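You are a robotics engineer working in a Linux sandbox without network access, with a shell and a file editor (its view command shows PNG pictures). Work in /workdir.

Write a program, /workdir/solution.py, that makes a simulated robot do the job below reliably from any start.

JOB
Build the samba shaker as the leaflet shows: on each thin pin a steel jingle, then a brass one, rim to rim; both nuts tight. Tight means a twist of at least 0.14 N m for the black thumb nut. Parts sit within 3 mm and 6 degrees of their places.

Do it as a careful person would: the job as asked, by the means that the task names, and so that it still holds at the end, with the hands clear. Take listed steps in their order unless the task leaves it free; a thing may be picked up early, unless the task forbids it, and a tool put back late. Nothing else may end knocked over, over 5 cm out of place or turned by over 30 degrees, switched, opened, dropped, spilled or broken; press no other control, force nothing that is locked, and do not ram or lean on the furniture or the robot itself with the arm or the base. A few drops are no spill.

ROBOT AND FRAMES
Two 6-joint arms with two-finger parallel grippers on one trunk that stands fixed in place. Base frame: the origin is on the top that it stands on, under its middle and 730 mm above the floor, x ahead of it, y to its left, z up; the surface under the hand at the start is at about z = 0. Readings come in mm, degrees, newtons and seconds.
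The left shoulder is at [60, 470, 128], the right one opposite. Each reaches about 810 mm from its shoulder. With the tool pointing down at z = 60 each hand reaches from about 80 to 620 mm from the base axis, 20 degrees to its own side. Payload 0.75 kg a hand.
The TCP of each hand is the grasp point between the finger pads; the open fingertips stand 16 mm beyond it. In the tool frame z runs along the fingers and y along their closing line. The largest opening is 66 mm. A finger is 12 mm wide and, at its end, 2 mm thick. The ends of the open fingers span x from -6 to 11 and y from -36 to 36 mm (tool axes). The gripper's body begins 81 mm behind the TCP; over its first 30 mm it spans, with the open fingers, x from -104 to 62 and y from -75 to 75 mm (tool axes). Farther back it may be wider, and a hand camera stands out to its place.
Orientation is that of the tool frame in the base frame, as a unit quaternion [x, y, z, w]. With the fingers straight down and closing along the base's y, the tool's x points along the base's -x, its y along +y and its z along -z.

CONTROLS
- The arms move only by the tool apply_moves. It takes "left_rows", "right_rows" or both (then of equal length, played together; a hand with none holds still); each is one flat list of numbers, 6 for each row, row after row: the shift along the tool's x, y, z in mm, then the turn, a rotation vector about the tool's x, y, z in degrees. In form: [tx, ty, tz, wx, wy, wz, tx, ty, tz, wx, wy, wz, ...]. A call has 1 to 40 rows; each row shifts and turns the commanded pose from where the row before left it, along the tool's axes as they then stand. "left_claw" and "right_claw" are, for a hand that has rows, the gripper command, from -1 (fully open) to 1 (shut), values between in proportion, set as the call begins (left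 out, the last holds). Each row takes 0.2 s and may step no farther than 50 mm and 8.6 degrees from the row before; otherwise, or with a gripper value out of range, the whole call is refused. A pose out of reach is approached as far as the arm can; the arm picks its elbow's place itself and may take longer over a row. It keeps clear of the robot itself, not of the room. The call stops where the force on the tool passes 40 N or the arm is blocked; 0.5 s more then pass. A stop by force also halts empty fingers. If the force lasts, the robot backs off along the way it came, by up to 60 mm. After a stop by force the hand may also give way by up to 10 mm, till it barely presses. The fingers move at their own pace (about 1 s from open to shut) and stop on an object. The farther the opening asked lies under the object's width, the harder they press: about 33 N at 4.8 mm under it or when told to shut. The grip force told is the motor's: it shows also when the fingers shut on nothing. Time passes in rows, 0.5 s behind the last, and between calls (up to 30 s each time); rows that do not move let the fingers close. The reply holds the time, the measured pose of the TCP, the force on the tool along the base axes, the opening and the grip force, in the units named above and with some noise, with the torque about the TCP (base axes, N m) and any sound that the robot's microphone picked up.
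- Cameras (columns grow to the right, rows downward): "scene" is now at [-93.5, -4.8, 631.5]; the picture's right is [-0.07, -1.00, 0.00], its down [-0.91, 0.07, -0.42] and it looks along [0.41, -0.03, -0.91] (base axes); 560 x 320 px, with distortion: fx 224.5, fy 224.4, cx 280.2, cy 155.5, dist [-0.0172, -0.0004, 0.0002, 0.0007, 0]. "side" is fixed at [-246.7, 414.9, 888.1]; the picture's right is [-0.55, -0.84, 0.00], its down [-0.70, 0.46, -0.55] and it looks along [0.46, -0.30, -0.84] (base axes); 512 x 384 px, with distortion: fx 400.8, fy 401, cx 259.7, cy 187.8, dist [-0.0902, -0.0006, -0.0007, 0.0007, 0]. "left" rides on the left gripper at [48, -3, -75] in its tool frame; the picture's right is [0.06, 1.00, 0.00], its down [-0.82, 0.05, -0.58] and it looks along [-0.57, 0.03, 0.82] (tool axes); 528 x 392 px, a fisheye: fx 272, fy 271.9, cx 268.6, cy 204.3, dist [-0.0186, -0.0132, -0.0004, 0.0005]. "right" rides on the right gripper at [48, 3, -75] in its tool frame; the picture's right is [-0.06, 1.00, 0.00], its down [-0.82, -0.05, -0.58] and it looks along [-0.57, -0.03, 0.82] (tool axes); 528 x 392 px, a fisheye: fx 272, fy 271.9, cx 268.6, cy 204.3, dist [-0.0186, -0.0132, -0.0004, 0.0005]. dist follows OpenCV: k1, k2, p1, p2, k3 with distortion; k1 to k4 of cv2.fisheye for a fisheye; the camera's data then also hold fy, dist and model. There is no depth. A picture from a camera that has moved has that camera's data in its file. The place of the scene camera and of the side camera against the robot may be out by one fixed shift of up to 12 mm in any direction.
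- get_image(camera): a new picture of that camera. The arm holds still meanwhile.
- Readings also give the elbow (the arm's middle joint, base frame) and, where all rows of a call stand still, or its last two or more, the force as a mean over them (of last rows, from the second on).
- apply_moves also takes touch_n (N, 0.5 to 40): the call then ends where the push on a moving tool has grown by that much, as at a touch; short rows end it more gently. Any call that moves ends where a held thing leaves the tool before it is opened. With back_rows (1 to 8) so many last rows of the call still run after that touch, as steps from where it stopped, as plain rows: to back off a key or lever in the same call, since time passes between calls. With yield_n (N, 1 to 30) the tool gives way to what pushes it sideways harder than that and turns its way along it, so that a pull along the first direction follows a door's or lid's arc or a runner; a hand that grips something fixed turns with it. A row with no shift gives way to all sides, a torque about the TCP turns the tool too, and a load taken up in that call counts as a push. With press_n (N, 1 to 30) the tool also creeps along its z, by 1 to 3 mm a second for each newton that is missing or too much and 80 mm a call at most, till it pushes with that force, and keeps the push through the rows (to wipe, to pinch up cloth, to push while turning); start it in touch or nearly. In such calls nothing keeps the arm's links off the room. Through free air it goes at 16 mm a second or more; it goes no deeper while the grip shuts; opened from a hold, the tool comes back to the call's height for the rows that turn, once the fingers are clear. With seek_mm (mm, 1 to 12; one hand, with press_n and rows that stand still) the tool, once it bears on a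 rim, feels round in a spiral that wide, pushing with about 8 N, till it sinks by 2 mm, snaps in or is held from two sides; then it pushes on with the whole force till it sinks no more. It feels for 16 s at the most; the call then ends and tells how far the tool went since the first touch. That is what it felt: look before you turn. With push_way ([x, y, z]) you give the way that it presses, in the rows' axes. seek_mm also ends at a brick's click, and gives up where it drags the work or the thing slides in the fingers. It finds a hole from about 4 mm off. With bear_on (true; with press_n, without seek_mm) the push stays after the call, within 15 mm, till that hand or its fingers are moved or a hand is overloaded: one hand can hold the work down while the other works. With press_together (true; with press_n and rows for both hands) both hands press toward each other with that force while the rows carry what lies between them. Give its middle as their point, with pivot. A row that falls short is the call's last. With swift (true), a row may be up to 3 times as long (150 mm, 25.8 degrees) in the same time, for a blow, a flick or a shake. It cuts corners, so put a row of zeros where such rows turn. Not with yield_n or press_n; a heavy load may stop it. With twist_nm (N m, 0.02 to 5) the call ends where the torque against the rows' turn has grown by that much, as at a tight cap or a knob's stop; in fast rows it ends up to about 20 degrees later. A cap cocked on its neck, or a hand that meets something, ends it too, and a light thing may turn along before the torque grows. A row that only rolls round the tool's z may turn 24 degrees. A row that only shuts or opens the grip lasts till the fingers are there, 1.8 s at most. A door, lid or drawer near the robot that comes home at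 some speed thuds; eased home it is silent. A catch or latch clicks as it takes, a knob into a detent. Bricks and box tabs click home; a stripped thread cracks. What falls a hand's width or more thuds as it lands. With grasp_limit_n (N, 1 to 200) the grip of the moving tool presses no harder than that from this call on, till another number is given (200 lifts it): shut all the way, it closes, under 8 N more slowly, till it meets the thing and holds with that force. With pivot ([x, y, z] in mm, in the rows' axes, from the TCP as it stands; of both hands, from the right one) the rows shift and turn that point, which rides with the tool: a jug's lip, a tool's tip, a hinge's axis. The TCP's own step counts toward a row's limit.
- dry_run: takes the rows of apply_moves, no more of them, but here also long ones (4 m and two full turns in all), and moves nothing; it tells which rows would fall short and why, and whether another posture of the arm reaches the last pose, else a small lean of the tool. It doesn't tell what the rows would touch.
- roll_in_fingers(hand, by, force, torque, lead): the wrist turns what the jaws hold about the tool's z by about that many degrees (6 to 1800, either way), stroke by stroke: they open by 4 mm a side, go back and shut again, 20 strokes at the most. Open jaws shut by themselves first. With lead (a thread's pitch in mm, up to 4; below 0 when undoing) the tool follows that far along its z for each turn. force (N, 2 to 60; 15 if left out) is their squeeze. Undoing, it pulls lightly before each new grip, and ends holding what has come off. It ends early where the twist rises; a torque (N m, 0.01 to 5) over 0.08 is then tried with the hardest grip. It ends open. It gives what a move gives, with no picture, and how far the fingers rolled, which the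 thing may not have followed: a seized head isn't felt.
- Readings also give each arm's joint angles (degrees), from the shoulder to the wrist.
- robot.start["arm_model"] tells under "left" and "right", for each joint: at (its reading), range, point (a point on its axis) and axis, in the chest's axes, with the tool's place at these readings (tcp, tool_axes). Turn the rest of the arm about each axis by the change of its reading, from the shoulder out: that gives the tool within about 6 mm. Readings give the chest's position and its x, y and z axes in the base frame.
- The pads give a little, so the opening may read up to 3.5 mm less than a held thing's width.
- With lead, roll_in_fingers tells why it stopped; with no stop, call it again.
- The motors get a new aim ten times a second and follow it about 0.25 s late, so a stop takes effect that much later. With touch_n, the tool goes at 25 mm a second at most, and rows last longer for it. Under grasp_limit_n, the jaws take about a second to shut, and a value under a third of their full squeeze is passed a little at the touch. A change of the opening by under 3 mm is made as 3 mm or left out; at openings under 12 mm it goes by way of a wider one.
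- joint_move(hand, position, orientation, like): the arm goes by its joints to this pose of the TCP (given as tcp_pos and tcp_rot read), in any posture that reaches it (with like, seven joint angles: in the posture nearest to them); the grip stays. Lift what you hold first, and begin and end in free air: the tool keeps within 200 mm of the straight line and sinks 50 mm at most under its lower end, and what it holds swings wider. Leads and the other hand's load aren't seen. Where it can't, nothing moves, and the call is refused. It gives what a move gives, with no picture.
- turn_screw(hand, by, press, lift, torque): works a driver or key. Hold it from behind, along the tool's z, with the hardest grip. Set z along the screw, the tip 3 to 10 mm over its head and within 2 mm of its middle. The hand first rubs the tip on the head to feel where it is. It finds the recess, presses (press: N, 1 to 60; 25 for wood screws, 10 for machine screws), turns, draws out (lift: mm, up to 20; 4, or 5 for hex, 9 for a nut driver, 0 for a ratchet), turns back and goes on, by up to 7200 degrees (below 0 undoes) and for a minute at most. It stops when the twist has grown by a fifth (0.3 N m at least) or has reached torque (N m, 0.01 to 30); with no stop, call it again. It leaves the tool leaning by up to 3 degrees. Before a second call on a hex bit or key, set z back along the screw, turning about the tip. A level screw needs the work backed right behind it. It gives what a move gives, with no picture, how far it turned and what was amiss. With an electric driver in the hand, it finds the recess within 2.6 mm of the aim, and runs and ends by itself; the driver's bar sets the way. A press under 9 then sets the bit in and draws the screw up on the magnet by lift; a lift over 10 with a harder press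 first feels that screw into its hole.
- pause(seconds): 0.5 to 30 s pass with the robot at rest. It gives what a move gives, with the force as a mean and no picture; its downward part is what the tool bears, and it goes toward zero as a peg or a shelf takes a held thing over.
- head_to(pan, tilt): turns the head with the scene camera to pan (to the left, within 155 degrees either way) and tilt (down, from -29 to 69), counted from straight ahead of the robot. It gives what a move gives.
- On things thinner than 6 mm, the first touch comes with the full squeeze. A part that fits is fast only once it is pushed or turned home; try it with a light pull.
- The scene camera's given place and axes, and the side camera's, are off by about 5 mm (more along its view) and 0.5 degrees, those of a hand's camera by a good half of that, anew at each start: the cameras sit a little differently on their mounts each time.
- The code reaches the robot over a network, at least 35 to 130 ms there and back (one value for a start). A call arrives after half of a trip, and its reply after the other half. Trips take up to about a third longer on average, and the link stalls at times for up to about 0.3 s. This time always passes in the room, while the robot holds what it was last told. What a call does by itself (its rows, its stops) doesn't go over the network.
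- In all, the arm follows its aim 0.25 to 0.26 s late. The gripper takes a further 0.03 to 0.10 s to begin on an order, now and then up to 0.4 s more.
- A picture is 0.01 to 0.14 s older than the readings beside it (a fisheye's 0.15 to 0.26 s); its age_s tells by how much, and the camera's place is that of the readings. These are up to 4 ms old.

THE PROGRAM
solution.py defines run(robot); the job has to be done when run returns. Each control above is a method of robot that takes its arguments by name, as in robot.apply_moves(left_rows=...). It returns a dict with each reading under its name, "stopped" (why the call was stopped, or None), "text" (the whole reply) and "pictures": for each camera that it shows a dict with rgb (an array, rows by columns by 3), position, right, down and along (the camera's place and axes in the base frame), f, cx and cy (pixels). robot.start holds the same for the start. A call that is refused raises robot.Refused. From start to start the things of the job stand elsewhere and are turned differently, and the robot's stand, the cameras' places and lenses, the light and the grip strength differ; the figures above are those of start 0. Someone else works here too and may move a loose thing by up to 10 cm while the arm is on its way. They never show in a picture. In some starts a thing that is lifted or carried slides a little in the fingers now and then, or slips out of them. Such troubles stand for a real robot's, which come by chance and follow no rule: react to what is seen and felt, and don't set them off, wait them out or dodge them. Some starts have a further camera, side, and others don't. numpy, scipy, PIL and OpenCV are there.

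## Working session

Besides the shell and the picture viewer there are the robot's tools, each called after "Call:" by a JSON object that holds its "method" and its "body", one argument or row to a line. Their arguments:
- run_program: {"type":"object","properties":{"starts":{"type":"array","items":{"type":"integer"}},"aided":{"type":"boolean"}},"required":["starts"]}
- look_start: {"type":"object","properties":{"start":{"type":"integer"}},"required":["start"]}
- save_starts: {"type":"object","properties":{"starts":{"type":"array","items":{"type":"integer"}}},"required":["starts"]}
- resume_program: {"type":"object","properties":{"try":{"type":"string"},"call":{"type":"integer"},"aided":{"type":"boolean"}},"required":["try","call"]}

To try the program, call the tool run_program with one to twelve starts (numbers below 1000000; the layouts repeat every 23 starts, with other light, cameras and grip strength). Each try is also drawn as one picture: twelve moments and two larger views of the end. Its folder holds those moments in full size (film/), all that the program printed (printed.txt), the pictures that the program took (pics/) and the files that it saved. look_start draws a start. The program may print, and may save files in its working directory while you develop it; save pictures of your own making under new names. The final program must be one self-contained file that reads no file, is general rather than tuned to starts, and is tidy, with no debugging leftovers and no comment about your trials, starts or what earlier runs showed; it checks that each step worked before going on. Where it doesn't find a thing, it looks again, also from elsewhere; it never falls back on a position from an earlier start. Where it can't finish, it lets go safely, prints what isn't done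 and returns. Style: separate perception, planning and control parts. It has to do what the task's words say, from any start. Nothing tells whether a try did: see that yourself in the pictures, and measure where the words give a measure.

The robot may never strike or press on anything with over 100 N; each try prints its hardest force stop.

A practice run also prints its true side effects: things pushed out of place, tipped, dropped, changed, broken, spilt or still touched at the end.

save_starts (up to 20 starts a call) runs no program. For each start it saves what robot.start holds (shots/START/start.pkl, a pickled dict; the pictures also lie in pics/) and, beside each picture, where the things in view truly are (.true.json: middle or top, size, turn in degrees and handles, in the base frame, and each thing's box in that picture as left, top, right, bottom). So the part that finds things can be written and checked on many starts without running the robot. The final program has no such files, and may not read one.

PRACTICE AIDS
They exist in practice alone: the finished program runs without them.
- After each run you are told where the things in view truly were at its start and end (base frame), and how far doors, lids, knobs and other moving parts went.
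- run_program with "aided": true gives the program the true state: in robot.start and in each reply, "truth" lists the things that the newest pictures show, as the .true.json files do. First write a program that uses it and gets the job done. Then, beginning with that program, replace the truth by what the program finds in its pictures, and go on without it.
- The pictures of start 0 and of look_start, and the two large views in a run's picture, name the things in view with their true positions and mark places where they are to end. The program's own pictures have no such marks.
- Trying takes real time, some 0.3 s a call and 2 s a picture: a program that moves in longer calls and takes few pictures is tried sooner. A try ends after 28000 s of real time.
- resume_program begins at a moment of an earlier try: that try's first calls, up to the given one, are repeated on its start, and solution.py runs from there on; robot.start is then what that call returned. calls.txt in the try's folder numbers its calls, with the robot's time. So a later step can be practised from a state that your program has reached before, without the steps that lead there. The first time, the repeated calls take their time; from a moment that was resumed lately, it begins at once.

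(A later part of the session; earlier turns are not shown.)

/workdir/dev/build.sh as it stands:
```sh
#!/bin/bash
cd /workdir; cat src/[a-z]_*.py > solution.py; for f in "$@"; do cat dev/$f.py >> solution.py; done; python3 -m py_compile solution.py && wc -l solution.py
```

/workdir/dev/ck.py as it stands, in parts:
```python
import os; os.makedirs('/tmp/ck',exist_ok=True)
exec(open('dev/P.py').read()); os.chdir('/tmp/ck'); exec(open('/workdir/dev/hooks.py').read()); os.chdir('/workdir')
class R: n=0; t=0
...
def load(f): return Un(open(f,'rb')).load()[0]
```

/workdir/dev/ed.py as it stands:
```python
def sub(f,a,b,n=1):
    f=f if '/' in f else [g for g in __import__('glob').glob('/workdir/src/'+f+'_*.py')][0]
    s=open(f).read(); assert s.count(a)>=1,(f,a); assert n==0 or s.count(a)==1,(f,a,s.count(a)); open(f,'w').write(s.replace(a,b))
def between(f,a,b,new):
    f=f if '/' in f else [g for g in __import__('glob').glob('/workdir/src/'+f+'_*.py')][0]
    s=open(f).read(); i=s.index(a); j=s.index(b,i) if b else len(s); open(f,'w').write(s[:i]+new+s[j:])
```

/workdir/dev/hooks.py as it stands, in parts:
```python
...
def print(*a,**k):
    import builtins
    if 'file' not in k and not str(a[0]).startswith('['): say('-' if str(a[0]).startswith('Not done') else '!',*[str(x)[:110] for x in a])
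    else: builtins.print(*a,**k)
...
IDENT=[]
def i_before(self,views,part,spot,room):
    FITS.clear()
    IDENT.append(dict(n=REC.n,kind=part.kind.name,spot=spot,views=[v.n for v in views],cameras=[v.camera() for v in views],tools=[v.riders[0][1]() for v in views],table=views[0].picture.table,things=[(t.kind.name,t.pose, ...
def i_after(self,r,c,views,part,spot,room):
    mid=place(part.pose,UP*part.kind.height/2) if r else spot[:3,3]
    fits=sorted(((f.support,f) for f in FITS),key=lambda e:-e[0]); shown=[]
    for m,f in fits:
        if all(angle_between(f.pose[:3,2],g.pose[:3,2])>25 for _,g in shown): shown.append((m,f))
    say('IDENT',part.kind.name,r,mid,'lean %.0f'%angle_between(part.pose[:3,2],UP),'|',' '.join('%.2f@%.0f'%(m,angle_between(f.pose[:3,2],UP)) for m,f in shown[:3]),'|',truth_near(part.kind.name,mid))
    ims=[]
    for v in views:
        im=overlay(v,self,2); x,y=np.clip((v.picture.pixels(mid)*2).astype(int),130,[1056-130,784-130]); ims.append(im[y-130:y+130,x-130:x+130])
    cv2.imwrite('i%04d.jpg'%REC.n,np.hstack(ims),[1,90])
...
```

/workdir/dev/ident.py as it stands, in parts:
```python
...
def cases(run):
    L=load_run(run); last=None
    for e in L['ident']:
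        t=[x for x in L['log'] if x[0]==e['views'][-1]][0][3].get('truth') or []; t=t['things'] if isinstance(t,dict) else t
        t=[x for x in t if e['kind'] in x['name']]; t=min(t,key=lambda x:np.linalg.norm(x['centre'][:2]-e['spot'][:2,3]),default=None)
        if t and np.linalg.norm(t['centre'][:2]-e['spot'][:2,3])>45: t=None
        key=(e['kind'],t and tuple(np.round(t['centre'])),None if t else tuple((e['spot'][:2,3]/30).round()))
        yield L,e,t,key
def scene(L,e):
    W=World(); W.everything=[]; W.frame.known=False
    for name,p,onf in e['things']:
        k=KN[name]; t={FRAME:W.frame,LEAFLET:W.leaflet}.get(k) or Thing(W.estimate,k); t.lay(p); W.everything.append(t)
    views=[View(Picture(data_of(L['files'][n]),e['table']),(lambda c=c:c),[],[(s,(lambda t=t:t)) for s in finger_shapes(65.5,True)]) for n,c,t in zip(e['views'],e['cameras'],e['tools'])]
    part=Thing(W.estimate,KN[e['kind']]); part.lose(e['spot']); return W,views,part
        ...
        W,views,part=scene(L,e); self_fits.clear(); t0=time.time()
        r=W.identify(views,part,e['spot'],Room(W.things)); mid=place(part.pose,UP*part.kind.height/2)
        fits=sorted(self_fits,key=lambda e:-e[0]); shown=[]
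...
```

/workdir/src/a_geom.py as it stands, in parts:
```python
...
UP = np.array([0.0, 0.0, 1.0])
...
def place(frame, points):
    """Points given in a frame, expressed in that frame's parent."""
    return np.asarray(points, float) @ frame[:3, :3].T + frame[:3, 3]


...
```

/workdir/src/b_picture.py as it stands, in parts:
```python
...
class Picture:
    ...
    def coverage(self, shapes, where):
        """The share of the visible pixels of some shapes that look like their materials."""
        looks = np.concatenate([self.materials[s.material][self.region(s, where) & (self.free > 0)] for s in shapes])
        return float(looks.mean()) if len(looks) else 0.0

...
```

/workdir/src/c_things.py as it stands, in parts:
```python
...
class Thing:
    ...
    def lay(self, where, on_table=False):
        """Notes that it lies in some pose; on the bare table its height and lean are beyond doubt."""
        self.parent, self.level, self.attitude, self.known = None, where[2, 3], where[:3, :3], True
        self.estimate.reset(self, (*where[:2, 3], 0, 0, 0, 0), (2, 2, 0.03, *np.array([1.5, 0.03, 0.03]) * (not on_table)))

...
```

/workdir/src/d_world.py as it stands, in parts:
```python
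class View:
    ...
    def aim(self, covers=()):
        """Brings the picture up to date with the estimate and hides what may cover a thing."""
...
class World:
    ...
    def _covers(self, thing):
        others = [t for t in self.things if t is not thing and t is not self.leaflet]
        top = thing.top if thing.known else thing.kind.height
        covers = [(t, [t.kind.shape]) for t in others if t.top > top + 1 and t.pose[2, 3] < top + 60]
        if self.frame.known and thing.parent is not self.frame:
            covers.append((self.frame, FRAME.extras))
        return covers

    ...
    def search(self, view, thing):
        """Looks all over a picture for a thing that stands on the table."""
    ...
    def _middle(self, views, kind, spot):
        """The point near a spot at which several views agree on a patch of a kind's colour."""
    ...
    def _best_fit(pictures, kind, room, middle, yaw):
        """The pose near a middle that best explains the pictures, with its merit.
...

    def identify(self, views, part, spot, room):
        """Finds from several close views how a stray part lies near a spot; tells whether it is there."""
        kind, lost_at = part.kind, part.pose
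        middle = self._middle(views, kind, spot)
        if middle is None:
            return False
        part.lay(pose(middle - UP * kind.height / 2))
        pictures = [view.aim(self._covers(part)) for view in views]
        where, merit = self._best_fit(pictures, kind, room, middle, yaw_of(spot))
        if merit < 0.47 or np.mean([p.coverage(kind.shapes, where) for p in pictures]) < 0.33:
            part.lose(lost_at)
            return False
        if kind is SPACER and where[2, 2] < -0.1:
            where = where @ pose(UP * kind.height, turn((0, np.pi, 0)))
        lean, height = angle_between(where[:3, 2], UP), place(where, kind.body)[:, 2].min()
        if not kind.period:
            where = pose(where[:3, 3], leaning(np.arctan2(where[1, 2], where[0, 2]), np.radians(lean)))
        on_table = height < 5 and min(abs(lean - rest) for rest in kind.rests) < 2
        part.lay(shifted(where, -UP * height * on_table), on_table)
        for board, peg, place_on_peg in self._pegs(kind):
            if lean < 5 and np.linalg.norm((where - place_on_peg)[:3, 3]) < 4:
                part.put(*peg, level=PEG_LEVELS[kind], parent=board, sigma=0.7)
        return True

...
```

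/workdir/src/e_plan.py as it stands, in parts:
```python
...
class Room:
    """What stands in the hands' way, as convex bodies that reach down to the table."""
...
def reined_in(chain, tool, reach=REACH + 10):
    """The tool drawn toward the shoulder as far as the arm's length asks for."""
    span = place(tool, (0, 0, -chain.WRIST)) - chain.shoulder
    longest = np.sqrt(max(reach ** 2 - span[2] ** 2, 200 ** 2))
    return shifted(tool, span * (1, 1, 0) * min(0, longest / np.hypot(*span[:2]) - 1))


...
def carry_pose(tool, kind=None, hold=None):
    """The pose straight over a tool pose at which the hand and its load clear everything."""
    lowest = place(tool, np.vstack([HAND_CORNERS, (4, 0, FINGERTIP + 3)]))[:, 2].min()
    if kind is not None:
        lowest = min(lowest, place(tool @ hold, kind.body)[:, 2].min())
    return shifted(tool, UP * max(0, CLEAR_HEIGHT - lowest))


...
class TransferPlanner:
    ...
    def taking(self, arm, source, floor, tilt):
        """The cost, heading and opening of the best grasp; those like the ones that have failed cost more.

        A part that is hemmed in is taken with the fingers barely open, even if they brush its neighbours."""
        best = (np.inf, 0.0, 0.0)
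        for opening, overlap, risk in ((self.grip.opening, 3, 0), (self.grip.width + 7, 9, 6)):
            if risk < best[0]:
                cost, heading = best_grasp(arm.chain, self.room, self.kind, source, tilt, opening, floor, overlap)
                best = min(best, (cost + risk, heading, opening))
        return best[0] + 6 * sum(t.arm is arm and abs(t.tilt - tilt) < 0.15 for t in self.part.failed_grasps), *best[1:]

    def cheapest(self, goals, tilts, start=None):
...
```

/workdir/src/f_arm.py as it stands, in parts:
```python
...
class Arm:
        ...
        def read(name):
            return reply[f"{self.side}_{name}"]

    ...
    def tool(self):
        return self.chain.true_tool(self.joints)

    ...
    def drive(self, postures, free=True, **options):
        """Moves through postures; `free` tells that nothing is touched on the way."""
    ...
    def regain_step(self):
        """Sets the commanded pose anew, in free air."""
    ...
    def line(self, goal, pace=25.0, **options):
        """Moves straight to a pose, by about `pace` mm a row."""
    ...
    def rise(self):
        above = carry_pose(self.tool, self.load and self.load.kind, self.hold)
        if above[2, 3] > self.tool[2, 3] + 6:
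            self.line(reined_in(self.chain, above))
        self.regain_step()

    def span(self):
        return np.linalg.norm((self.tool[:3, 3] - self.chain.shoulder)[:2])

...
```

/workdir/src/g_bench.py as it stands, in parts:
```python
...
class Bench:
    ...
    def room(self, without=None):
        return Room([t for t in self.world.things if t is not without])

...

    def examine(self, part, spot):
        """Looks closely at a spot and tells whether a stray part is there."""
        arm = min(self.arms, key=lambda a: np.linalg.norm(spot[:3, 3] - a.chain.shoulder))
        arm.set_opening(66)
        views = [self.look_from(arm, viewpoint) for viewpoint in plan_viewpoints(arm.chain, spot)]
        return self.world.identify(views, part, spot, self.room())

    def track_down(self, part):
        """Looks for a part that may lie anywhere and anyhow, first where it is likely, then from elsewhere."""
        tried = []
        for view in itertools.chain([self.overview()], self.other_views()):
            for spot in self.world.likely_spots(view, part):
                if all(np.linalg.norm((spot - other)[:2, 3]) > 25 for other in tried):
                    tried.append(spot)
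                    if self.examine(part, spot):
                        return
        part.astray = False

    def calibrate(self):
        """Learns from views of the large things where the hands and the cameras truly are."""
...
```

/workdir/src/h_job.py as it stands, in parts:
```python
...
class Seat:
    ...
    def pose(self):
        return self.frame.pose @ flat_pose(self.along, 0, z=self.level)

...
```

```bash
cd /workdir && cat dev/P.py dev/load.py; cat > dev/t9.py <<'E'
import sys; sys.argv=['x']; __name__='m'
exec(open('dev/ident.py').read())
for L,e,t,key in cases('runs/026_start9'):
    if e['n']!=330: continue
    W,views,part=scene(L,e); kind=part.kind
    mid=W._middle(views,kind,e['spot']); print('middle',mid,t['centre'],t['tilt'],t['yaw'])
    part.lay(pose(mid-UP*kind.height/2)); pics=[v.aim(W._covers(part)) for v in views]
    where,merit=W._best_fit(pics,kind,Room([x for x in W.things if x is not part]),mid,0)
    print(merit,place(where,UP*3.5),where[:3,2],[p.coverage(kind.shapes,where) for p in pics])
    for m,f in sorted(self_fits,key=lambda e:-e[0])[:6]: print('%.2f'%m,place(f.pose,UP*3.5),f.pose[:3,2]*10,np.mean([p.coverage(kind.shapes,f.pose) for p in pics]))
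E
OMP_NUM_THREADS=1 python3 dev/t9.py
```

```text
import sys,pickle,glob,json
for f in sorted(glob.glob('/workdir/src/[a-z]_*.py')): exec(compile(open(f).read(),f,'exec'))
np.set_printoptions(precision=2,suppress=True,linewidth=200)
def load_run(run):
    L=pickle.load(open(run+'/log.pkl','rb')); files=sorted((f for f in glob.glob(run+'/pics/*.png') if not f.split('/')[-1].startswith('000_')),key=lambda f:int(f.split('/')[-1].split('_')[0]))
    calls=[e for e in L['log'] if e[1]=='get_image']; files=files[len(files)-len(calls):] if L.get('start',{}).get('t',1)!=0 else files[:len(calls)]
    L['files']={e[0]:f for e,f in zip(calls,files)}; return L
def data_of(f):
    d=json.load(open(f[:-3]+'json')); d['rgb']=cv2.imread(f)[...,::-1]; return d
middle [260.35 -14.95  34.67] [260.0, -12.0, 34.0] 81 -44.0
0.41919191919191917 [257.18 -10.54  35.48] [ 0.63  0.73 -0.29] [0.5611154437065125, 0.20506122708320618, 0.44792136549949646, 0.7293476462364197]
0.42 [257.18 -10.54  35.48] [ 6.25  7.27 -2.85] 0.4858614206314087
0.41 [257.24 -10.63  35.54] [ 6.2   7.31 -2.85] 0.4863024465739727
0.36 [256.96  -8.47  36.38] [-6.79 -6.92  2.46] 0.4861391969025135
0.30 [261.02  -8.76  33.47] [-4.94 -8.23  2.79] 0.4317415654659271
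0.28 [254.08 -12.74  44.78] [-7.25 -6.87  0.54] 0.444780170917511
0.28 [253.98 -12.65  44.98] [-7.12 -7.01  0.41] 0.4464477598667145
```

```bash
cd /workdir && grep -h "IDENT.*False" runs/02[2-6]_*/log.txt | python3 -c "
import sys,re,numpy as np
rows=[]
for l in sys.stdin:
    m=re.search(r'IDENT (.*) False \[(.*?)\].*?\| (\S+)@(\d+).*\| truth (.*)',l)
    if not m: continue
    p=np.array(m[2].split(),float); t=re.match(r'\[(.*)\] tilt (\d+)',m[5])
    d=np.linalg.norm(np.array(t[1].split(','),float)[:2]-p[:2]) if t else -1
    rows.append((float(m[3]),m[1][:6],m[4],'d=%.0f'%d,t and t[2],p.round().tolist()))
for r in sorted(rows,reverse=True)[:32]: print(r)
print(len(rows))"; grep -h "IDENT.*True" runs/02[5-6]_*/log.txt | sed -E 's/.*IDENT (\w+).*lean ([0-9]+) \| ([0-9.]+)@.*tilt ([0-9]+).*/\3 \1 \2 \4/' | sort | head -12
```

```text
0.53 brass 13 0
0.55 brass 13 17
0.57 thumb 90 90
0.61 brass 40 41
0.62 thumb 90 90
0.64 steel 0 0
0.65 rail 0 0
0.65 steel 0 0
0.66 brass 29 27
0.70 brass 0 0
0.70 rail 0 0
0.70 thumb 0 0Traceback (most recent call last):
  File "<string>", line 9, in <module>
    rows.append((float(m[3]),m[1][:6],m[4],'d=%.0f'%d,t and t[2],p.round().tolist()))
                 ~~~~~^^^^^^
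ValueError: could not convert string to float: '0.31/0.56'
```

```bash
cd /workdir && grep -h "IDENT.*False" runs/02[3-6]_*/log.txt | python3 -c "
import sys,re,numpy as np
rows=[]
for l in sys.stdin:
    m=re.search(r'IDENT (.*) False \[(.*?)\].*?\| ([0-9.]+)@(\d+).*\| truth (.*)',l)
    if not m: continue
    p=np.array(m[2].split(),float); t=re.match(r'\[(.*)\] tilt (\d+)',m[5])
    d=np.linalg.norm(np.array(t[1].split(','),float)[:2]-p[:2]) if t else -1
    rows.append((float(m[3]),m[1][:6],m[4],'d=%.0f'%d,t and t[2],p[:2].round().tolist()))
for r in sorted(rows,reverse=True)[:26]: print(*r)
print(len(rows))"
```

```text
0.56 steel  157 d=21 22 [404.0, 169.0]
0.54 brass  159 d=627 0 [702.0, 575.0]
0.44 steel  75 d=33 0 [289.0, -38.0]
0.44 brass  7 d=37 0 [312.0, -2.0]
0.43 steel  68 d=358 81 [510.0, 244.0]
0.43 steel  115 d=291 81 [490.0, 166.0]
0.42 steel  66 d=293 81 [490.0, 168.0]
0.42 steel  107 d=4 81 [259.0, -8.0]
0.41 steel  78 d=23 81 [282.0, -8.0]
0.35 steel  76 d=34 0 [231.0, -56.0]
0.35 steel  51 d=218 0 [49.0, -5.0]
0.34 steel  43 d=180 0 [-15.0, -42.0]
0.34 steel  106 d=34 0 [231.0, -56.0]
0.34 brass  14 d=6 0 [386.0, 26.0]
0.34 brass  114 d=634 0 [682.0, 594.0]
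0.32 thumb  47 d=5 90 [122.0, -353.0]
0.32 steel  64 d=247 0 [394.0, -152.0]
0.32 steel  117 d=266 0 [398.0, -184.0]
0.31 steel  127 d=268 0 [395.0, -190.0]
0.31 steel  116 d=266 0 [398.0, -184.0]
0.3 thumb  37 d=5 90 [122.0, -354.0]
0.3 thumb  128 d=5 90 [122.0, -353.0]
0.3 steel  129 d=268 0 [396.0, -191.0]
0.29 thumb  75 d=5 90 [122.0, -354.0]
0.29 thumb  61 d=372 0 [90.0, 313.0]
0.29 steel  42 d=187 0 [-26.0, -42.0]
85
```

```bash
cd /workdir && python3 - <<'E'
exec(open('dev/ed.py').read())
sub('f','''        above = carry_pose(self.tool, self.load and self.load.kind, self.hold)
        if above[2, 3] > self.tool[2, 3] + 6:
            self.line(reined_in(self.chain, above))
        self.regain_step()
''','''        """Lifts the hand and its load clear of everything: straight up, or else by the shoulder alone."""
        above = carry_pose(self.tool, self.load and self.load.kind, self.hold)
        if above[2, 3] > self.tool[2, 3] + 6:
            try:
                self.line(reined_in(self.chain, above))
            except FellShort:
                self.drive([self.joints - self.SHOULDER * (above[2, 3] - self.tool[2, 3]) / self.span()])
        self.regain_step()
''')
sub('e','''        return best[0] + 6 * sum(t.arm is arm and abs(t.tilt - tilt) < 0.15 for t in self.part.failed_grasps), *best[1:]
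''','''        failures = sum(t.arm is arm and abs(t.tilt - tilt) < 0.15 for t in self.part.failed_grasps)
        return best[0] + 6 * failures ** 2, *best[1:]
''')
sub('d','def identify(self, views, part, spot, room):','def identify(self, views, part, spot, room, least_merit):')
sub('d','if merit < 0.47 or','if merit < least_merit or')
sub('g','def examine(self, part, spot):','def examine(self, part, spot, least_merit=0.47):')
sub('g','self.world.identify(views, part, spot, self.room())','self.world.identify(views, part, spot, self.room(), least_merit)')
sub('g','''        """Looks for a part that may lie anywhere and anyhow, first where it is likely, then from elsewhere."""
''','''        """Looks for a part that may lie anywhere and anyhow, first where it is likely, then from elsewhere.

        If it shows clearly nowhere, a faint likeness at the place where it was lost has to do."""
''')
sub('g','''                        return
        part.astray = False
''','''                        return
        part.astray = self.examine(part, part.pose, 0.33)
''')
sub('dev/hooks.py','def i_before(self,views,part,spot,room):','def i_before(self,views,part,spot,room,*a):')
sub('dev/hooks.py','def i_after(self,r,c,views,part,spot,room):','def i_after(self,r,c,views,part,spot,room,*a):')
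sub('dev/ident.py',"Room(W.things)); mid","Room(W.things),.47); mid")
E
dev/build.sh hooks
```

```text
2322 solution.py
```

Call:
{"method": "run_program", "body": {
  "starts": [100,101,102,103,104,105,106,107,108,109,110,111]
}}

```text
start 100: the program ran to its end; ended at 1225 s after 762 calls; force stops 0; side effects: none; picture: runs/027_start100/film.png
truly, at the start (base frame, mm): green shaker frame middle [240.0, -123.0, 32.0], turned -86.0 degrees; steel jingle middle [346.0, 163.0, 28.0], turned -77.0 degrees; steel jingle middle [422.0, 180.0, 28.0], turned -77.0 degrees; steel jingle middle [363.0, 86.0, 28.0], turned -77.0 degrees; steel jingle middle [439.0, 103.0, 28.0], turned -77.0 degrees; brass jingle middle [337.0, -325.0, 23.0], turned -92.0 degrees; brass jingle middle [415.0, -328.0, 23.0], turned -92.0 degrees; brass jingle middle [334.0, -403.0, 23.0], turned -92.0 degrees; brass jingle middle [412.0, -406.0, 23.0], turned -92.0 degrees; red spacer middle [210.0, 227.0, 15.0], turned -166.0 degrees; red spacer middle [587.0, 141.0, 15.0], turned -88.0 degrees; red spacer middle [287.0, -472.0, 15.0], turned 10.0 degrees; yellow top rail middle [60.0, -203.0, 5.0], turned -87.0 degrees; black thumb nut middle [351.0, -533.0, 10.0], turned 157.0 degrees; black thumb nut middle [357.0, -471.0, 10.0], turned 120.0 degrees; jingle peg board middle [375.0, -366.0, 16.0], turned -92.0 degrees
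truly, at the end (base frame, mm): green shaker frame middle [238.0, -125.0, 32.0], turned -86.0 degrees; steel jingle middle [242.0, -165.0, 16.0], turned -103.0 degrees; steel jingle middle [236.0, -84.0, 16.0], turned -128.0 degrees; steel jingle middle [244.0, -219.0, 16.0], turned -42.0 degrees; steel jingle middle [233.0, -30.0, 16.0], turned -116.0 degrees; brass jingle middle [241.0, -165.0, 23.0], turned -57.0 degrees; brass jingle middle [232.0, -29.0, 23.0], turned -56.0 degrees; brass jingle middle [244.0, -219.0, 23.0], turned -58.0 degrees; brass jingle middle [236.0, -85.0, 23.0], turned -60.0 degrees; red spacer middle [247.0, -260.0, 27.0], turned 155.0 degrees; red spacer middle [238.0, -125.0, 27.0], turned 95.0 degrees; yellow top rail middle [239.0, -126.0, 46.0], turned -86.0 degrees; black thumb nut middle [229.0, 10.0, 61.0], turned -133.0 degrees; black thumb nut middle [247.0, -260.0, 61.0], turned 160.0 degrees; jingle peg board middle [371.0, -369.0, 16.0], turned -92.0 degrees
[762] END robot t 1225 real 1992 cpu 113

start 101: the program ran to its end; ended at 1158 s after 777 calls; force stops 0; side effects: none; picture: runs/027_start101/film.png
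truly, at the start (base frame, mm): green shaker frame middle [265.0, -100.0, 32.0], turned -90.0 degrees; steel jingle middle [346.0, 240.0, 28.0], turned -98.0 degrees; steel jingle middle [423.0, 229.0, 28.0], turned -98.0 degrees; steel jingle middle [335.0, 162.0, 28.0], turned -98.0 degrees; steel jingle middle [412.0, 152.0, 28.0], turned -98.0 degrees; brass jingle middle [395.0, -347.0, 23.0], turned -115.0 degrees; brass jingle middle [465.0, -380.0, 23.0], turned -115.0 degrees; brass jingle middle [362.0, -418.0, 23.0], turned -115.0 degrees; brass jingle middle [433.0, -451.0, 23.0], turned -115.0 degrees; red spacer middle [189.0, 232.0, 15.0], turned -15.0 degrees; red spacer middle [182.0, -86.0, 15.0], turned -123.0 degrees; red spacer middle [223.0, -253.0, 15.0], turned 16.0 degrees; yellow top rail middle [395.0, -119.0, 5.0], turned -94.0 degrees; black thumb nut middle [192.0, -326.0, 10.0], turned 46.0 degrees; black thumb nut middle [158.0, -232.0, 10.0], turned -21.0 degrees; jingle peg board middle [379.0, 196.0, 16.0], turned -98.0 degrees
truly, at the end (base frame, mm): green shaker frame middle [260.0, -102.0, 32.0], turned -90.0 degrees; steel jingle middle [259.0, -196.0, 16.0], turned -110.0 degrees; steel jingle middle [260.0, -61.0, 16.0], turned -150.0 degrees; steel jingle middle [261.0, -142.0, 16.0], turned -135.0 degrees; steel jingle middle [259.0, -6.0, 16.0], turned -150.0 degrees; brass jingle middle [260.0, -142.0, 23.0], turned -90.0 degrees; brass jingle middle [259.0, -7.0, 23.0], turned -76.0 degrees; brass jingle middle [261.0, -196.0, 23.0], turned -73.0 degrees; brass jingle middle [260.0, -63.0, 23.0], turned -67.0 degrees; red spacer middle [259.0, 34.0, 27.0], turned -30.0 degrees; red spacer middle [260.0, -237.0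, 27.0], turned -127.0 degrees; red spacer middle [260.0, -102.0, 27.0], turned 52.0 degrees; yellow top rail middle [261.0, -101.0, 46.0], turned -90.0 degrees; black thumb nut middle [260.0, -237.0, 61.0], turned 21.0 degrees; black thumb nut middle [260.0, 33.0, 61.0], turned 56.0 degrees; jingle peg board middle [408.0, -400.0, 16.0], turned -114.0 degrees
[777] END robot t 1158 real 2065 cpu 108

start 102: the program ran to its end; ended at 1267 s after 807 calls; force stops 0; side effects: none; picture: runs/027_start102/film.png
truly, at the start (base frame, mm): green shaker frame middle [222.0, 99.0, 32.0], turned 95.0 degrees; steel jingle middle [325.0, 270.0, 28.0], turned -89.0 degrees; steel jingle middle [402.0, 271.0, 28.0], turned -89.0 degrees; steel jingle middle [326.0, 192.0, 28.0], turned -89.0 degrees; steel jingle middle [404.0, 193.0, 28.0], turned -89.0 degrees; brass jingle middle [441.0, -272.0, 23.0], turned -84.0 degrees; brass jingle middle [519.0, -263.0, 23.0], turned -84.0 degrees; brass jingle middle [449.0, -349.0, 23.0], turned -84.0 degrees; brass jingle middle [527.0, -341.0, 23.0], turned -84.0 degrees; red spacer middle [357.0, 67.0, 15.0], turned -90.0 degrees; red spacer middle [105.0, -105.0, 15.0], turned 106.0 degrees; red spacer middle [298.0, -351.0, 15.0], turned -100.0 degrees; yellow top rail middle [340.0, -129.0, 5.0], turned -92.0 degrees; black thumb nut middle [240.0, -467.0, 10.0], turned 100.0 degrees; black thumb nut middle [434.0, -440.0, 10.0], turned -98.0 degrees; jingle peg board middle [364.0, 232.0, 16.0], turned -89.0 degrees
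truly, at the end (base frame, mm): green shaker frame middle [216.0, 103.0, 32.0], turned 93.0 degrees; steel jingle middle [222.0, 8.0, 16.0], turned -132.0 degrees; steel jingle middle [214.0, 144.0, 16.0], turned -148.0 degrees; steel jingle middle [220.0, 63.0, 16.0], turned -129.0 degrees; steel jingle middle [212.0, 199.0, 16.0], turned -135.0 degrees; brass jingle middle [219.0, 64.0, 23.0], turned -29.0 degrees; brass jingle middle [214.0, 144.0, 23.0], turned -42.0 degrees; brass jingle middle [222.0, 9.0, 23.0], turned -42.0 degrees; brass jingle middle [212.0, 198.0, 23.0], turned 5.0 degrees; red spacer middle [216.0, 103.0, 27.0], turned -95.0 degrees; red spacer middle [209.0, 237.0, 27.0], turned 131.0 degrees; red spacer middle [224.0, -32.0, 27.0], turned -37.0 degrees; yellow top rail middle [217.0, 104.0, 46.0], turned -87.0 degrees; black thumb nut middle [224.0, -31.0, 61.0], turned 152.0 degrees; black thumb nut middle [209.0, 238.0, 61.0], turned -9.0 degrees
[397] ! Trying again: the spacer is not where it was
[807] END robot t 1267 real 2038 cpu 100

start 103: the program ran to its end; ended at 1096 s after 737 calls; force stops 0; side effects: none; picture: runs/027_start103/film.png
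truly, at the start (base frame, mm): green shaker frame middle [286.0, 22.0, 32.0], turned -95.0 degrees; steel jingle middle [288.0, 396.0, 28.0], turned -65.0 degrees; steel jingle middle [359.0, 429.0, 28.0], turned -65.0 degrees; steel jingle middle [321.0, 326.0, 28.0], turned -65.0 degrees; steel jingle middle [392.0, 359.0, 28.0], turned -65.0 degrees; brass jingle middle [395.0, -155.0, 23.0], turned -90.0 degrees; brass jingle middle [473.0, -155.0, 23.0], turned -90.0 degrees; brass jingle middle [395.0, -233.0, 23.0], turned -90.0 degrees; brass jingle middle [473.0, -233.0, 23.0], turned -90.0 degrees; red spacer middle [68.0, 87.0, 15.0], turned -65.0 degrees; red spacer middle [212.0, -2.0, 15.0], turned 48.0 degrees; red spacer middle [363.0, -348.0, 15.0], turned -44.0 degrees; yellow top rail middle [444.0, 105.0, 5.0], turned -86.0 degrees; black thumb nut middle [243.0, -360.0, 10.0], turned 10.0 degrees; black thumb nut middle [73.0, -123.0, 10.0], turned 31.0 degrees; jingle peg board middle [434.0, -194.0, 16.0], turned -90.0 degrees
truly, at the end (base frame, mm): green shaker frame middle [278.0, 17.0, 32.0], turned -96.0 degrees; steel jingle middle [268.0, -78.0, 16.0], turned -141.0 degrees; steel jingle middle [273.0, -22.0, 16.0], turned -152.0 degrees; steel jingle middle [282.0, 58.0, 16.0], turned -126.0 degrees; steel jingle middle [287.0, 111.0, 16.0], turned -142.0 degrees; brass jingle middle [273.0, -24.0, 23.0], turned -88.0 degrees; brass jingle middle [287.0, 112.0, 23.0], turned -51.0 degrees; brass jingle middle [267.0, -77.0, 23.0], turned -51.0 degrees; brass jingle middle [281.0, 56.0, 23.0], turned -51.0 degrees; red spacer middle [292.0, 152.0, 27.0], turned -37.0 degrees; red spacer middle [263.0, -117.0, 27.0], turned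 46.0 degrees; red spacer middle [277.0, 17.0, 27.0], turned 2.0 degrees; yellow top rail middle [278.0, 17.0, 46.0], turned -96.0 degrees; black thumb nut middle [264.0, -117.0, 61.0], turned 27.0 degrees; black thumb nut middle [291.0, 151.0, 61.0], turned 47.0 degrees; jingle peg board middle [339.0, 378.0, 16.0], turned -65.0 degrees
[400] ! Trying again: the spacer is not where it was
[737] END robot t 1096 real 1898 cpu 74

start 104: the program ran to its end; ended at 1344 s after 861 calls; force stops 0; side effects: none; picture: runs/027_start104/film.png
truly, at the start (base frame, mm): green shaker frame middle [315.0, 0.0, 32.0], turned -90.0 degrees; steel jingle middle [417.0, 320.0, 28.0], turned -84.0 degrees; steel jingle middle [495.0, 328.0, 28.0], turned -84.0 degrees; steel jingle middle [425.0, 243.0, 28.0], turned -84.0 degrees; steel jingle middle [503.0, 251.0, 28.0], turned -84.0 degrees; brass jingle middle [411.0, -249.0, 23.0], turned -81.0 degrees; brass jingle middle [488.0, -237.0, 23.0], turned -81.0 degrees; brass jingle middle [423.0, -326.0, 23.0], turned -81.0 degrees; brass jingle middle [500.0, -314.0, 23.0], turned -81.0 degrees; red spacer middle [173.0, 52.0, 15.0], turned -87.0 degrees; red spacer middle [268.0, 16.0, 15.0], turned 25.0 degrees; red spacer middle [201.0, -338.0, 15.0], turned -140.0 degrees; yellow top rail middle [409.0, 0.0, 5.0], turned -86.0 degrees; black thumb nut middle [392.0, -455.0, 10.0], turned -126.0 degrees; black thumb nut middle [591.0, -216.0, 10.0], turned 91.0 degrees; jingle peg board middle [455.0, -281.0, 16.0], turned -81.0 degrees
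truly, at the end (base frame, mm): green shaker frame middle [312.0, -1.0, 32.0], turned -91.0 degrees; steel jingle middle [311.0, -96.0, 16.0], turned -151.0 degrees; steel jingle middle [312.0, 40.0, 16.0], turned -151.0 degrees; steel jingle middle [311.0, -42.0, 16.0], turned -135.0 degrees; steel jingle middle [313.0, 94.0, 16.0], turned -142.0 degrees; brass jingle middle [312.0, -42.0, 23.0], turned -76.0 degrees; brass jingle middle [313.0, 39.0, 23.0], turned -46.0 degrees; brass jingle middle [311.0, -96.0, 23.0], turned -59.0 degrees; brass jingle middle [313.0, 93.0, 23.0], turned -16.0 degrees; red spacer middle [310.0, -136.0, 27.0], turned -95.0 degrees; red spacer middle [313.0, 134.0, 27.0], turned -54.0 degrees; yellow top rail middle [313.0, -2.0, 46.0], turned -91.0 degrees; black thumb nut middle [310.0, -136.0, 61.0], turned 140.0 degrees; black thumb nut middle [314.0, 133.0, 61.0], turned 145.0 degrees
[339] ! Trying again: the spacer is not where it was
[681] ! Trying again: the thumb nut is not where it was
[861] END robot t 1344 real 2082 cpu 128

start 105: the program ran to its end; ended at 1051 s after 738 calls; force stops 0; side effects: none; picture: runs/027_start105/film.png
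truly, at the start (base frame, mm): green shaker frame middle [264.0, -26.0, 32.0], turned -92.0 degrees; steel jingle middle [365.0, 278.0, 28.0], turned -95.0 degrees; steel jingle middle [442.0, 271.0, 28.0], turned -95.0 degrees; steel jingle middle [359.0, 200.0, 28.0], turned -95.0 degrees; steel jingle middle [436.0, 194.0, 28.0], turned -95.0 degrees; brass jingle middle [305.0, -334.0, 23.0], turned -87.0 degrees; brass jingle middle [383.0, -330.0, 23.0], turned -87.0 degrees; brass jingle middle [308.0, -412.0, 23.0], turned -87.0 degrees; brass jingle middle [386.0, -408.0, 23.0], turned -87.0 degrees; red spacer middle [82.0, 84.0, 15.0], turned 108.0 degrees; red spacer middle [150.0, 33.0, 15.0], turned 99.0 degrees; red spacer middle [223.0, -314.0, 15.0], turned -142.0 degrees; yellow top rail middle [358.0, -125.0, 5.0], turned -83.0 degrees; black thumb nut middle [163.0, -61.0, 10.0], turned -18.0 degrees; black thumb nut middle [434.0, -113.0, 10.0], turned 149.0 degrees; jingle peg board middle [345.0, -371.0, 16.0], turned -87.0 degrees
truly, at the end (base frame, mm): green shaker frame middle [254.0, -28.0, 32.0], turned -94.0 degrees; steel jingle middle [248.0, -123.0, 16.0], turned -138.0 degrees; steel jingle middle [251.0, -69.0, 16.0], turned -153.0 degrees; steel jingle middle [257.0, 12.0, 16.0], turned -152.0 degrees; brass jingle middle [250.0, -69.0, 23.0], turned -48.0 degrees; brass jingle middle [260.0, 68.0, 23.0], turned -69.0 degrees; brass jingle middle [246.0, -123.0, 23.0], turned -63.0 degrees; brass jingle middle [256.0, 11.0, 23.0], turned -35.0 degrees; red spacer middle [263.0, 107.0, 27.0], turned 144.0 degrees; red spacer middle [245.0, -162.0, 27.0], turned 78.0 degrees; red spacer middle [254.0, -28.0, 27.0], turned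 -116.0 degrees; yellow top rail middle [254.0, -28.0, 46.0], turned -94.0 degrees; black thumb nut middle [244.0, -163.0, 61.0], turned -101.0 degrees; black thumb nut middle [263.0, 107.0, 61.0], turned 165.0 degrees; jingle peg board middle [339.0, -374.0, 16.0], turned -87.0 degrees; tube rattle middle [635.0, 550.0, 70.0], turned -90.0 degrees
[738] END robot t 1051 real 1897 cpu 71

start 106: the program ran to its end; ended at 1048 s after 691 calls; force stops 0; side effects: none; picture: runs/027_start106/film.png
truly, at the start (base frame, mm): green shaker frame middle [203.0, 36.0, 32.0], turned -94.0 degrees; steel jingle middle [289.0, 356.0, 28.0], turned -87.0 degrees; steel jingle middle [367.0, 360.0, 28.0], turned -87.0 degrees; steel jingle middle [293.0, 278.0, 28.0], turned -87.0 degrees; steel jingle middle [371.0, 282.0, 28.0], turned -87.0 degrees; brass jingle middle [198.0, -245.0, 23.0], turned -90.0 degrees; brass jingle middle [276.0, -245.0, 23.0], turned -90.0 degrees; brass jingle middle [197.0, -323.0, 23.0], turned -90.0 degrees; brass jingle middle [275.0, -323.0, 23.0], turned -90.0 degrees; red spacer middle [132.0, 183.0, 15.0], turned 171.0 degrees; red spacer middle [128.0, 99.0, 15.0], turned -165.0 degrees; red spacer middle [136.0, -313.0, 15.0], turned 71.0 degrees; yellow top rail middle [295.0, 46.0, 5.0], turned -99.0 degrees; black thumb nut middle [275.0, -398.0, 10.0], turned 22.0 degrees; black thumb nut middle [140.0, -54.0, 10.0], turned 78.0 degrees; jingle peg board middle [330.0, 319.0, 16.0], turned -87.0 degrees
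truly, at the end (base frame, mm): green shaker frame middle [194.0, 30.0, 32.0], turned -95.0 degrees; steel jingle middle [185.0, -65.0, 16.0], turned -155.0 degrees; steel jingle middle [197.0, 70.0, 16.0], turned -156.0 degrees; steel jingle middle [191.0, -10.0, 16.0], turned -137.0 degrees; steel jingle middle [203.0, 124.0, 16.0], turned -155.0 degrees; brass jingle middle [190.0, -11.0, 23.0], turned -95.0 degrees; brass jingle middle [204.0, 125.0, 23.0], turned -50.0 degrees; brass jingle middle [186.0, -64.0, 23.0], turned -65.0 degrees; brass jingle middle [198.0, 70.0, 23.0], turned -51.0 degrees; red spacer middle [207.0, 164.0, 27.0], turned -176.0 degrees; red spacer middle [182.0, -105.0, 27.0], turned 178.0 degrees; red spacer middle [194.0, 29.0, 27.0], turned 83.0 degrees; yellow top rail middle [194.0, 29.0, 46.0], turned -95.0 degrees; black thumb nut middle [182.0, -105.0, 61.0], turned 67.0 degrees; black thumb nut middle [207.0, 164.0, 61.0], turned 22.0 degrees; jingle peg board middle [326.0, 321.0, 16.0], turned -88.0 degrees
[691] END robot t 1047 real 1816 cpu 72

start 107: the program ran to its end; ended at 1141 s after 718 calls; force stops 0; side effects: none; picture: runs/027_start107/film.png
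truly, at the start (base frame, mm): green shaker frame middle [252.0, -141.0, 32.0], turned -90.0 degrees; steel jingle middle [336.0, 175.0, 28.0], turned -71.0 degrees; steel jingle middle [410.0, 201.0, 28.0], turned -71.0 degrees; steel jingle middle [362.0, 101.0, 28.0], turned -71.0 degrees; steel jingle middle [436.0, 127.0, 28.0], turned -71.0 degrees; brass jingle middle [361.0, -413.0, 23.0], turned -105.0 degrees; brass jingle middle [436.0, -433.0, 23.0], turned -105.0 degrees; brass jingle middle [340.0, -488.0, 23.0], turned -105.0 degrees; brass jingle middle [416.0, -509.0, 23.0], turned -105.0 degrees; red spacer middle [76.0, 57.0, 15.0], turned -23.0 degrees; red spacer middle [230.0, 186.0, 15.0], turned -127.0 degrees; red spacer middle [71.0, -141.0, 15.0], turned 167.0 degrees; yellow top rail middle [412.0, -124.0, 5.0], turned -90.0 degrees; black thumb nut middle [204.0, -230.0, 10.0], turned 103.0 degrees; black thumb nut middle [167.0, -168.0, 10.0], turned 34.0 degrees; jingle peg board middle [386.0, 151.0, 16.0], turned -71.0 degrees
truly, at the end (base frame, mm): green shaker frame middle [251.0, -139.0, 32.0], turned -91.0 degrees; steel jingle middle [250.0, -178.0, 16.0], turned -86.0 degrees; steel jingle middle [252.0, -99.0, 16.0], turned -121.0 degrees; steel jingle middle [249.0, -235.0, 16.0], turned -37.0 degrees; steel jingle middle [253.0, -43.0, 16.0], turned -116.0 degrees; brass jingle middle [251.0, -178.0, 23.0], turned -76.0 degrees; brass jingle middle [252.0, -45.0, 23.0], turned -83.0 degrees; brass jingle middle [251.0, -235.0, 23.0], turned -38.0 degrees; brass jingle middle [253.0, -100.0, 23.0], turned -61.0 degrees; red spacer middle [250.0, -274.0, 27.0], turned -26.0 degrees; red spacer middle [253.0, -4.0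, 27.0], turned -144.0 degrees; red spacer middle [251.0, -140.0, 27.0], turned 147.0 degrees; yellow top rail middle [252.0, -139.0, 46.0], turned -91.0 degrees; black thumb nut middle [253.0, -4.0, 61.0], turned 154.0 degrees; black thumb nut middle [249.0, -274.0, 61.0], turned -4.0 degrees; jingle peg board middle [386.0, -461.0, 16.0], turned -105.0 degrees
[718] END robot t 1141 real 1895 cpu 96

start 108: the program ran to its end; ended at 1123 s after 757 calls; force stops 0; side effects: none; picture: runs/027_start108/film.png
truly, at the start (base frame, mm): green shaker frame middle [129.0, 60.0, 32.0], turned 89.0 degrees; steel jingle middle [376.0, 262.0, 28.0], turned -89.0 degrees; steel jingle middle [454.0, 264.0, 28.0], turned -89.0 degrees; steel jingle middle [377.0, 184.0, 28.0], turned -89.0 degrees; steel jingle middle [455.0, 186.0, 28.0], turned -89.0 degrees; brass jingle middle [335.0, -285.0, 23.0], turned -73.0 degrees; brass jingle middle [409.0, -262.0, 23.0], turned -73.0 degrees; brass jingle middle [358.0, -359.0, 23.0], turned -73.0 degrees; brass jingle middle [432.0, -336.0, 23.0], turned -73.0 degrees; red spacer middle [514.0, 201.0, 15.0], turned -135.0 degrees; red spacer middle [384.0, 338.0, 15.0], turned -116.0 degrees; red spacer middle [193.0, -343.0, 15.0], turned 147.0 degrees; yellow top rail middle [345.0, -48.0, 5.0], turned -110.0 degrees; black thumb nut middle [322.0, -453.0, 10.0], turned 145.0 degrees; black thumb nut middle [53.0, -92.0, 10.0], turned -111.0 degrees; jingle peg board middle [415.0, 224.0, 16.0], turned -89.0 degrees
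truly, at the end (base frame, mm): green shaker frame middle [129.0, 59.0, 32.0], turned 89.0 degrees; steel jingle middle [128.0, -36.0, 16.0], turned -152.0 degrees; steel jingle middle [130.0, 100.0, 16.0], turned -161.0 degrees; steel jingle middle [128.0, 19.0, 16.0], turned -137.0 degrees; steel jingle middle [132.0, 154.0, 16.0], turned -144.0 degrees; brass jingle middle [129.0, 20.0, 23.0], turned -16.0 degrees; brass jingle middle [130.0, 100.0, 23.0], turned -16.0 degrees; brass jingle middle [127.0, -35.0, 23.0], turned 3.0 degrees; brass jingle middle [131.0, 154.0, 23.0], turned -2.0 degrees; red spacer middle [133.0, 193.0, 27.0], turned 175.0 degrees; red spacer middle [127.0, -77.0, 27.0], turned -180.0 degrees; red spacer middle [129.0, 58.0, 27.0], turned -164.0 degrees; yellow top rail middle [129.0, 59.0, 46.0], turned -91.0 degrees; black thumb nut middle [126.0, -76.0, 61.0], turned -149.0 degrees; black thumb nut middle [132.0, 194.0, 61.0], turned -53.0 degrees; jingle peg board middle [380.0, -312.0, 16.0], turned -72.0 degrees
[757] END robot t 1123 real 2015 cpu 66

start 109: the program ran to its end; ended at 1151 s after 755 calls; force stops 0; side effects: none; picture: runs/027_start109/film.png
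truly, at the start (base frame, mm): green shaker frame middle [166.0, 25.0, 32.0], turned -90.0 degrees; steel jingle middle [329.0, 316.0, 28.0], turned -101.0 degrees; steel jingle middle [406.0, 301.0, 28.0], turned -101.0 degrees; steel jingle middle [314.0, 239.0, 28.0], turned -101.0 degrees; steel jingle middle [391.0, 224.0, 28.0], turned -101.0 degrees; brass jingle middle [188.0, -279.0, 23.0], turned -106.0 degrees; brass jingle middle [263.0, -300.0, 23.0], turned -106.0 degrees; brass jingle middle [166.0, -354.0, 23.0], turned -106.0 degrees; brass jingle middle [242.0, -375.0, 23.0], turned -106.0 degrees; red spacer middle [56.0, 130.0, 15.0], turned -4.0 degrees; red spacer middle [70.0, 35.0, 15.0], turned 71.0 degrees; red spacer middle [-51.0, -172.0, 15.0], turned 136.0 degrees; yellow top rail middle [231.0, 9.0, 5.0], turned -93.0 degrees; black thumb nut middle [112.0, -54.0, 10.0], turned 156.0 degrees; black thumb nut middle [-6.0, -115.0, 10.0], turned -31.0 degrees; shaker leaflet middle [488.0, -95.0, 133.0], turned -82.0 degrees
truly, at the end (base frame, mm): green shaker frame middle [163.0, 28.0, 32.0], turned -91.0 degrees; steel jingle middle [162.0, -67.0, 16.0], turned -167.0 degrees; steel jingle middle [163.0, -12.0, 16.0], turned -151.0 degrees; steel jingle middle [164.0, 123.0, 16.0], turned -151.0 degrees; brass jingle middle [164.0, 68.0, 23.0], turned -77.0 degrees; brass jingle middle [166.0, 123.0, 23.0], turned -63.0 degrees; brass jingle middle [161.0, -66.0, 23.0], turned -61.0 degrees; brass jingle middle [163.0, -11.0, 23.0], turned -46.0 degrees; red spacer middle [164.0, 28.0, 27.0], turned 8.0 degrees; red spacer middle [166.0, 163.0, 27.0], turned 98.0 degrees; red spacer middle [161.0, -107.0, 27.0], turned 94.0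 degrees; yellow top rail middle [164.0, 28.0, 46.0], turned -91.0 degrees; black thumb nut middle [166.0, 163.0, 61.0], turned 68.0 degrees; black thumb nut middle [160.0, -107.0, 61.0], turned -9.0 degrees; tube rattle middle [535.0, 600.0, 70.0], turned -90.0 degrees; jingle peg board middle [213.0, -328.0, 16.0], turned -106.0 degrees
[346] ! Trying again: the spacer is not where it was
[755] END robot t 1151 real 1984 cpu 82

start 110: the program ran to its end; ended at 1188 s after 737 calls; force stops 0; side effects: none; picture: runs/027_start110/film.png
truly, at the start (base frame, mm): green shaker frame middle [184.0, -76.0, 32.0], turned 99.0 degrees; steel jingle middle [388.0, 339.0, 28.0], turned -80.0 degrees; steel jingle middle [465.0, 352.0, 28.0], turned -80.0 degrees; steel jingle middle [401.0, 262.0, 28.0], turned -80.0 degrees; steel jingle middle [478.0, 275.0, 28.0], turned -80.0 degrees; brass jingle middle [316.0, -193.0, 23.0], turned -94.0 degrees; brass jingle middle [394.0, -198.0, 23.0], turned -94.0 degrees; brass jingle middle [311.0, -270.0, 23.0], turned -94.0 degrees; brass jingle middle [389.0, -275.0, 23.0], turned -94.0 degrees; red spacer middle [329.0, 2.0, 15.0], turned 118.0 degrees; red spacer middle [251.0, 403.0, 15.0], turned -136.0 degrees; red spacer middle [333.0, -88.0, 15.0], turned -157.0 degrees; yellow top rail middle [409.0, 31.0, 5.0], turned 82.0 degrees; black thumb nut middle [387.0, -359.0, 10.0], turned -16.0 degrees; black thumb nut middle [269.0, -23.0, 10.0], turned 90.0 degrees; jingle peg board middle [353.0, -234.0, 16.0], turned -94.0 degrees
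truly, at the end (base frame, mm): green shaker frame middle [185.0, -74.0, 32.0], turned 99.0 degrees; steel jingle middle [200.0, -168.0, 16.0], turned -94.0 degrees; steel jingle middle [179.0, -35.0, 16.0], turned -142.0 degrees; steel jingle middle [192.0, -113.0, 16.0], turned -127.0 degrees; steel jingle middle [169.0, 21.0, 16.0], turned -141.0 degrees; brass jingle middle [179.0, -33.0, 23.0], turned -68.0 degrees; brass jingle middle [170.0, 20.0, 23.0], turned -68.0 degrees; brass jingle middle [200.0, -168.0, 23.0], turned -67.0 degrees; brass jingle middle [191.0, -113.0, 23.0], turned -50.0 degrees; red spacer middle [164.0, 59.0, 27.0], turned 92.0 degrees; red spacer middle [184.0, -74.0, 27.0], turned 163.0 degrees; red spacer middle [205.0, -207.0, 27.0], turned -146.0 degrees; yellow top rail middle [185.0, -73.0, 46.0], turned 99.0 degrees; black thumb nut middle [206.0, -207.0, 61.0], turned 27.0 degrees; black thumb nut middle [163.0, 60.0, 61.0], turned 59.0 degrees; jingle peg board middle [429.0, 309.0, 16.0], turned -80.0 degrees
[737] END robot t 1188 real 1995 cpu 109

start 111: the program ran to its end; ended at 1023 s after 694 calls; force stops 0; side effects: none; picture: runs/027_start111/film.png
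truly, at the start (base frame, mm): green shaker frame middle [214.0, -50.0, 32.0], turned -89.0 degrees; steel jingle middle [290.0, 269.0, 28.0], turned -85.0 degrees; steel jingle middle [367.0, 276.0, 28.0], turned -85.0 degrees; steel jingle middle [297.0, 191.0, 28.0], turned -85.0 degrees; steel jingle middle [375.0, 198.0, 28.0], turned -85.0 degrees; brass jingle middle [290.0, -299.0, 23.0], turned -89.0 degrees; brass jingle middle [368.0, -298.0, 23.0], turned -89.0 degrees; brass jingle middle [292.0, -377.0, 23.0], turned -89.0 degrees; brass jingle middle [370.0, -376.0, 23.0], turned -89.0 degrees; red spacer middle [478.0, 218.0, 15.0], turned 86.0 degrees; red spacer middle [146.0, 38.0, 15.0], turned 140.0 degrees; red spacer middle [-69.0, -327.0, 15.0], turned -61.0 degrees; yellow top rail middle [312.0, -15.0, 5.0], turned -94.0 degrees; black thumb nut middle [137.0, -57.0, 10.0], turned 111.0 degrees; black thumb nut middle [163.0, -147.0, 10.0], turned 179.0 degrees; jingle peg board middle [332.0, 234.0, 16.0], turned -85.0 degrees
truly, at the end (base frame, mm): green shaker frame middle [204.0, -41.0, 32.0], turned -91.0 degrees; steel jingle middle [203.0, -136.0, 16.0], turned -135.0 degrees; steel jingle middle [205.0, -1.0, 16.0], turned -151.0 degrees; steel jingle middle [203.0, -82.0, 16.0], turned -120.0 degrees; steel jingle middle [204.0, 55.0, 16.0], turned -135.0 degrees; brass jingle middle [204.0, 0.0, 23.0], turned -25.0 degrees; brass jingle middle [205.0, 55.0, 23.0], turned -21.0 degrees; brass jingle middle [202.0, -136.0, 23.0], turned -61.0 degrees; brass jingle middle [202.0, -81.0, 23.0], turned -16.0 degrees; red spacer middle [206.0, 95.0, 27.0], turned 36.0 degrees; red spacer middle [202.0, -176.0, 27.0], turned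 141.0 degrees; red spacer middle [204.0, -40.0, 27.0], turned -128.0 degrees; yellow top rail middle [204.0, -41.0, 46.0], turned -91.0 degrees; black thumb nut middle [202.0, -176.0, 61.0], turned 82.0 degrees; black thumb nut middle [206.0, 94.0, 61.0], turned -118.0 degrees; jingle peg board middle [327.0, -339.0, 16.0], turned -90.0 degrees
[694] END robot t 1023 real 1795 cpu 72
```

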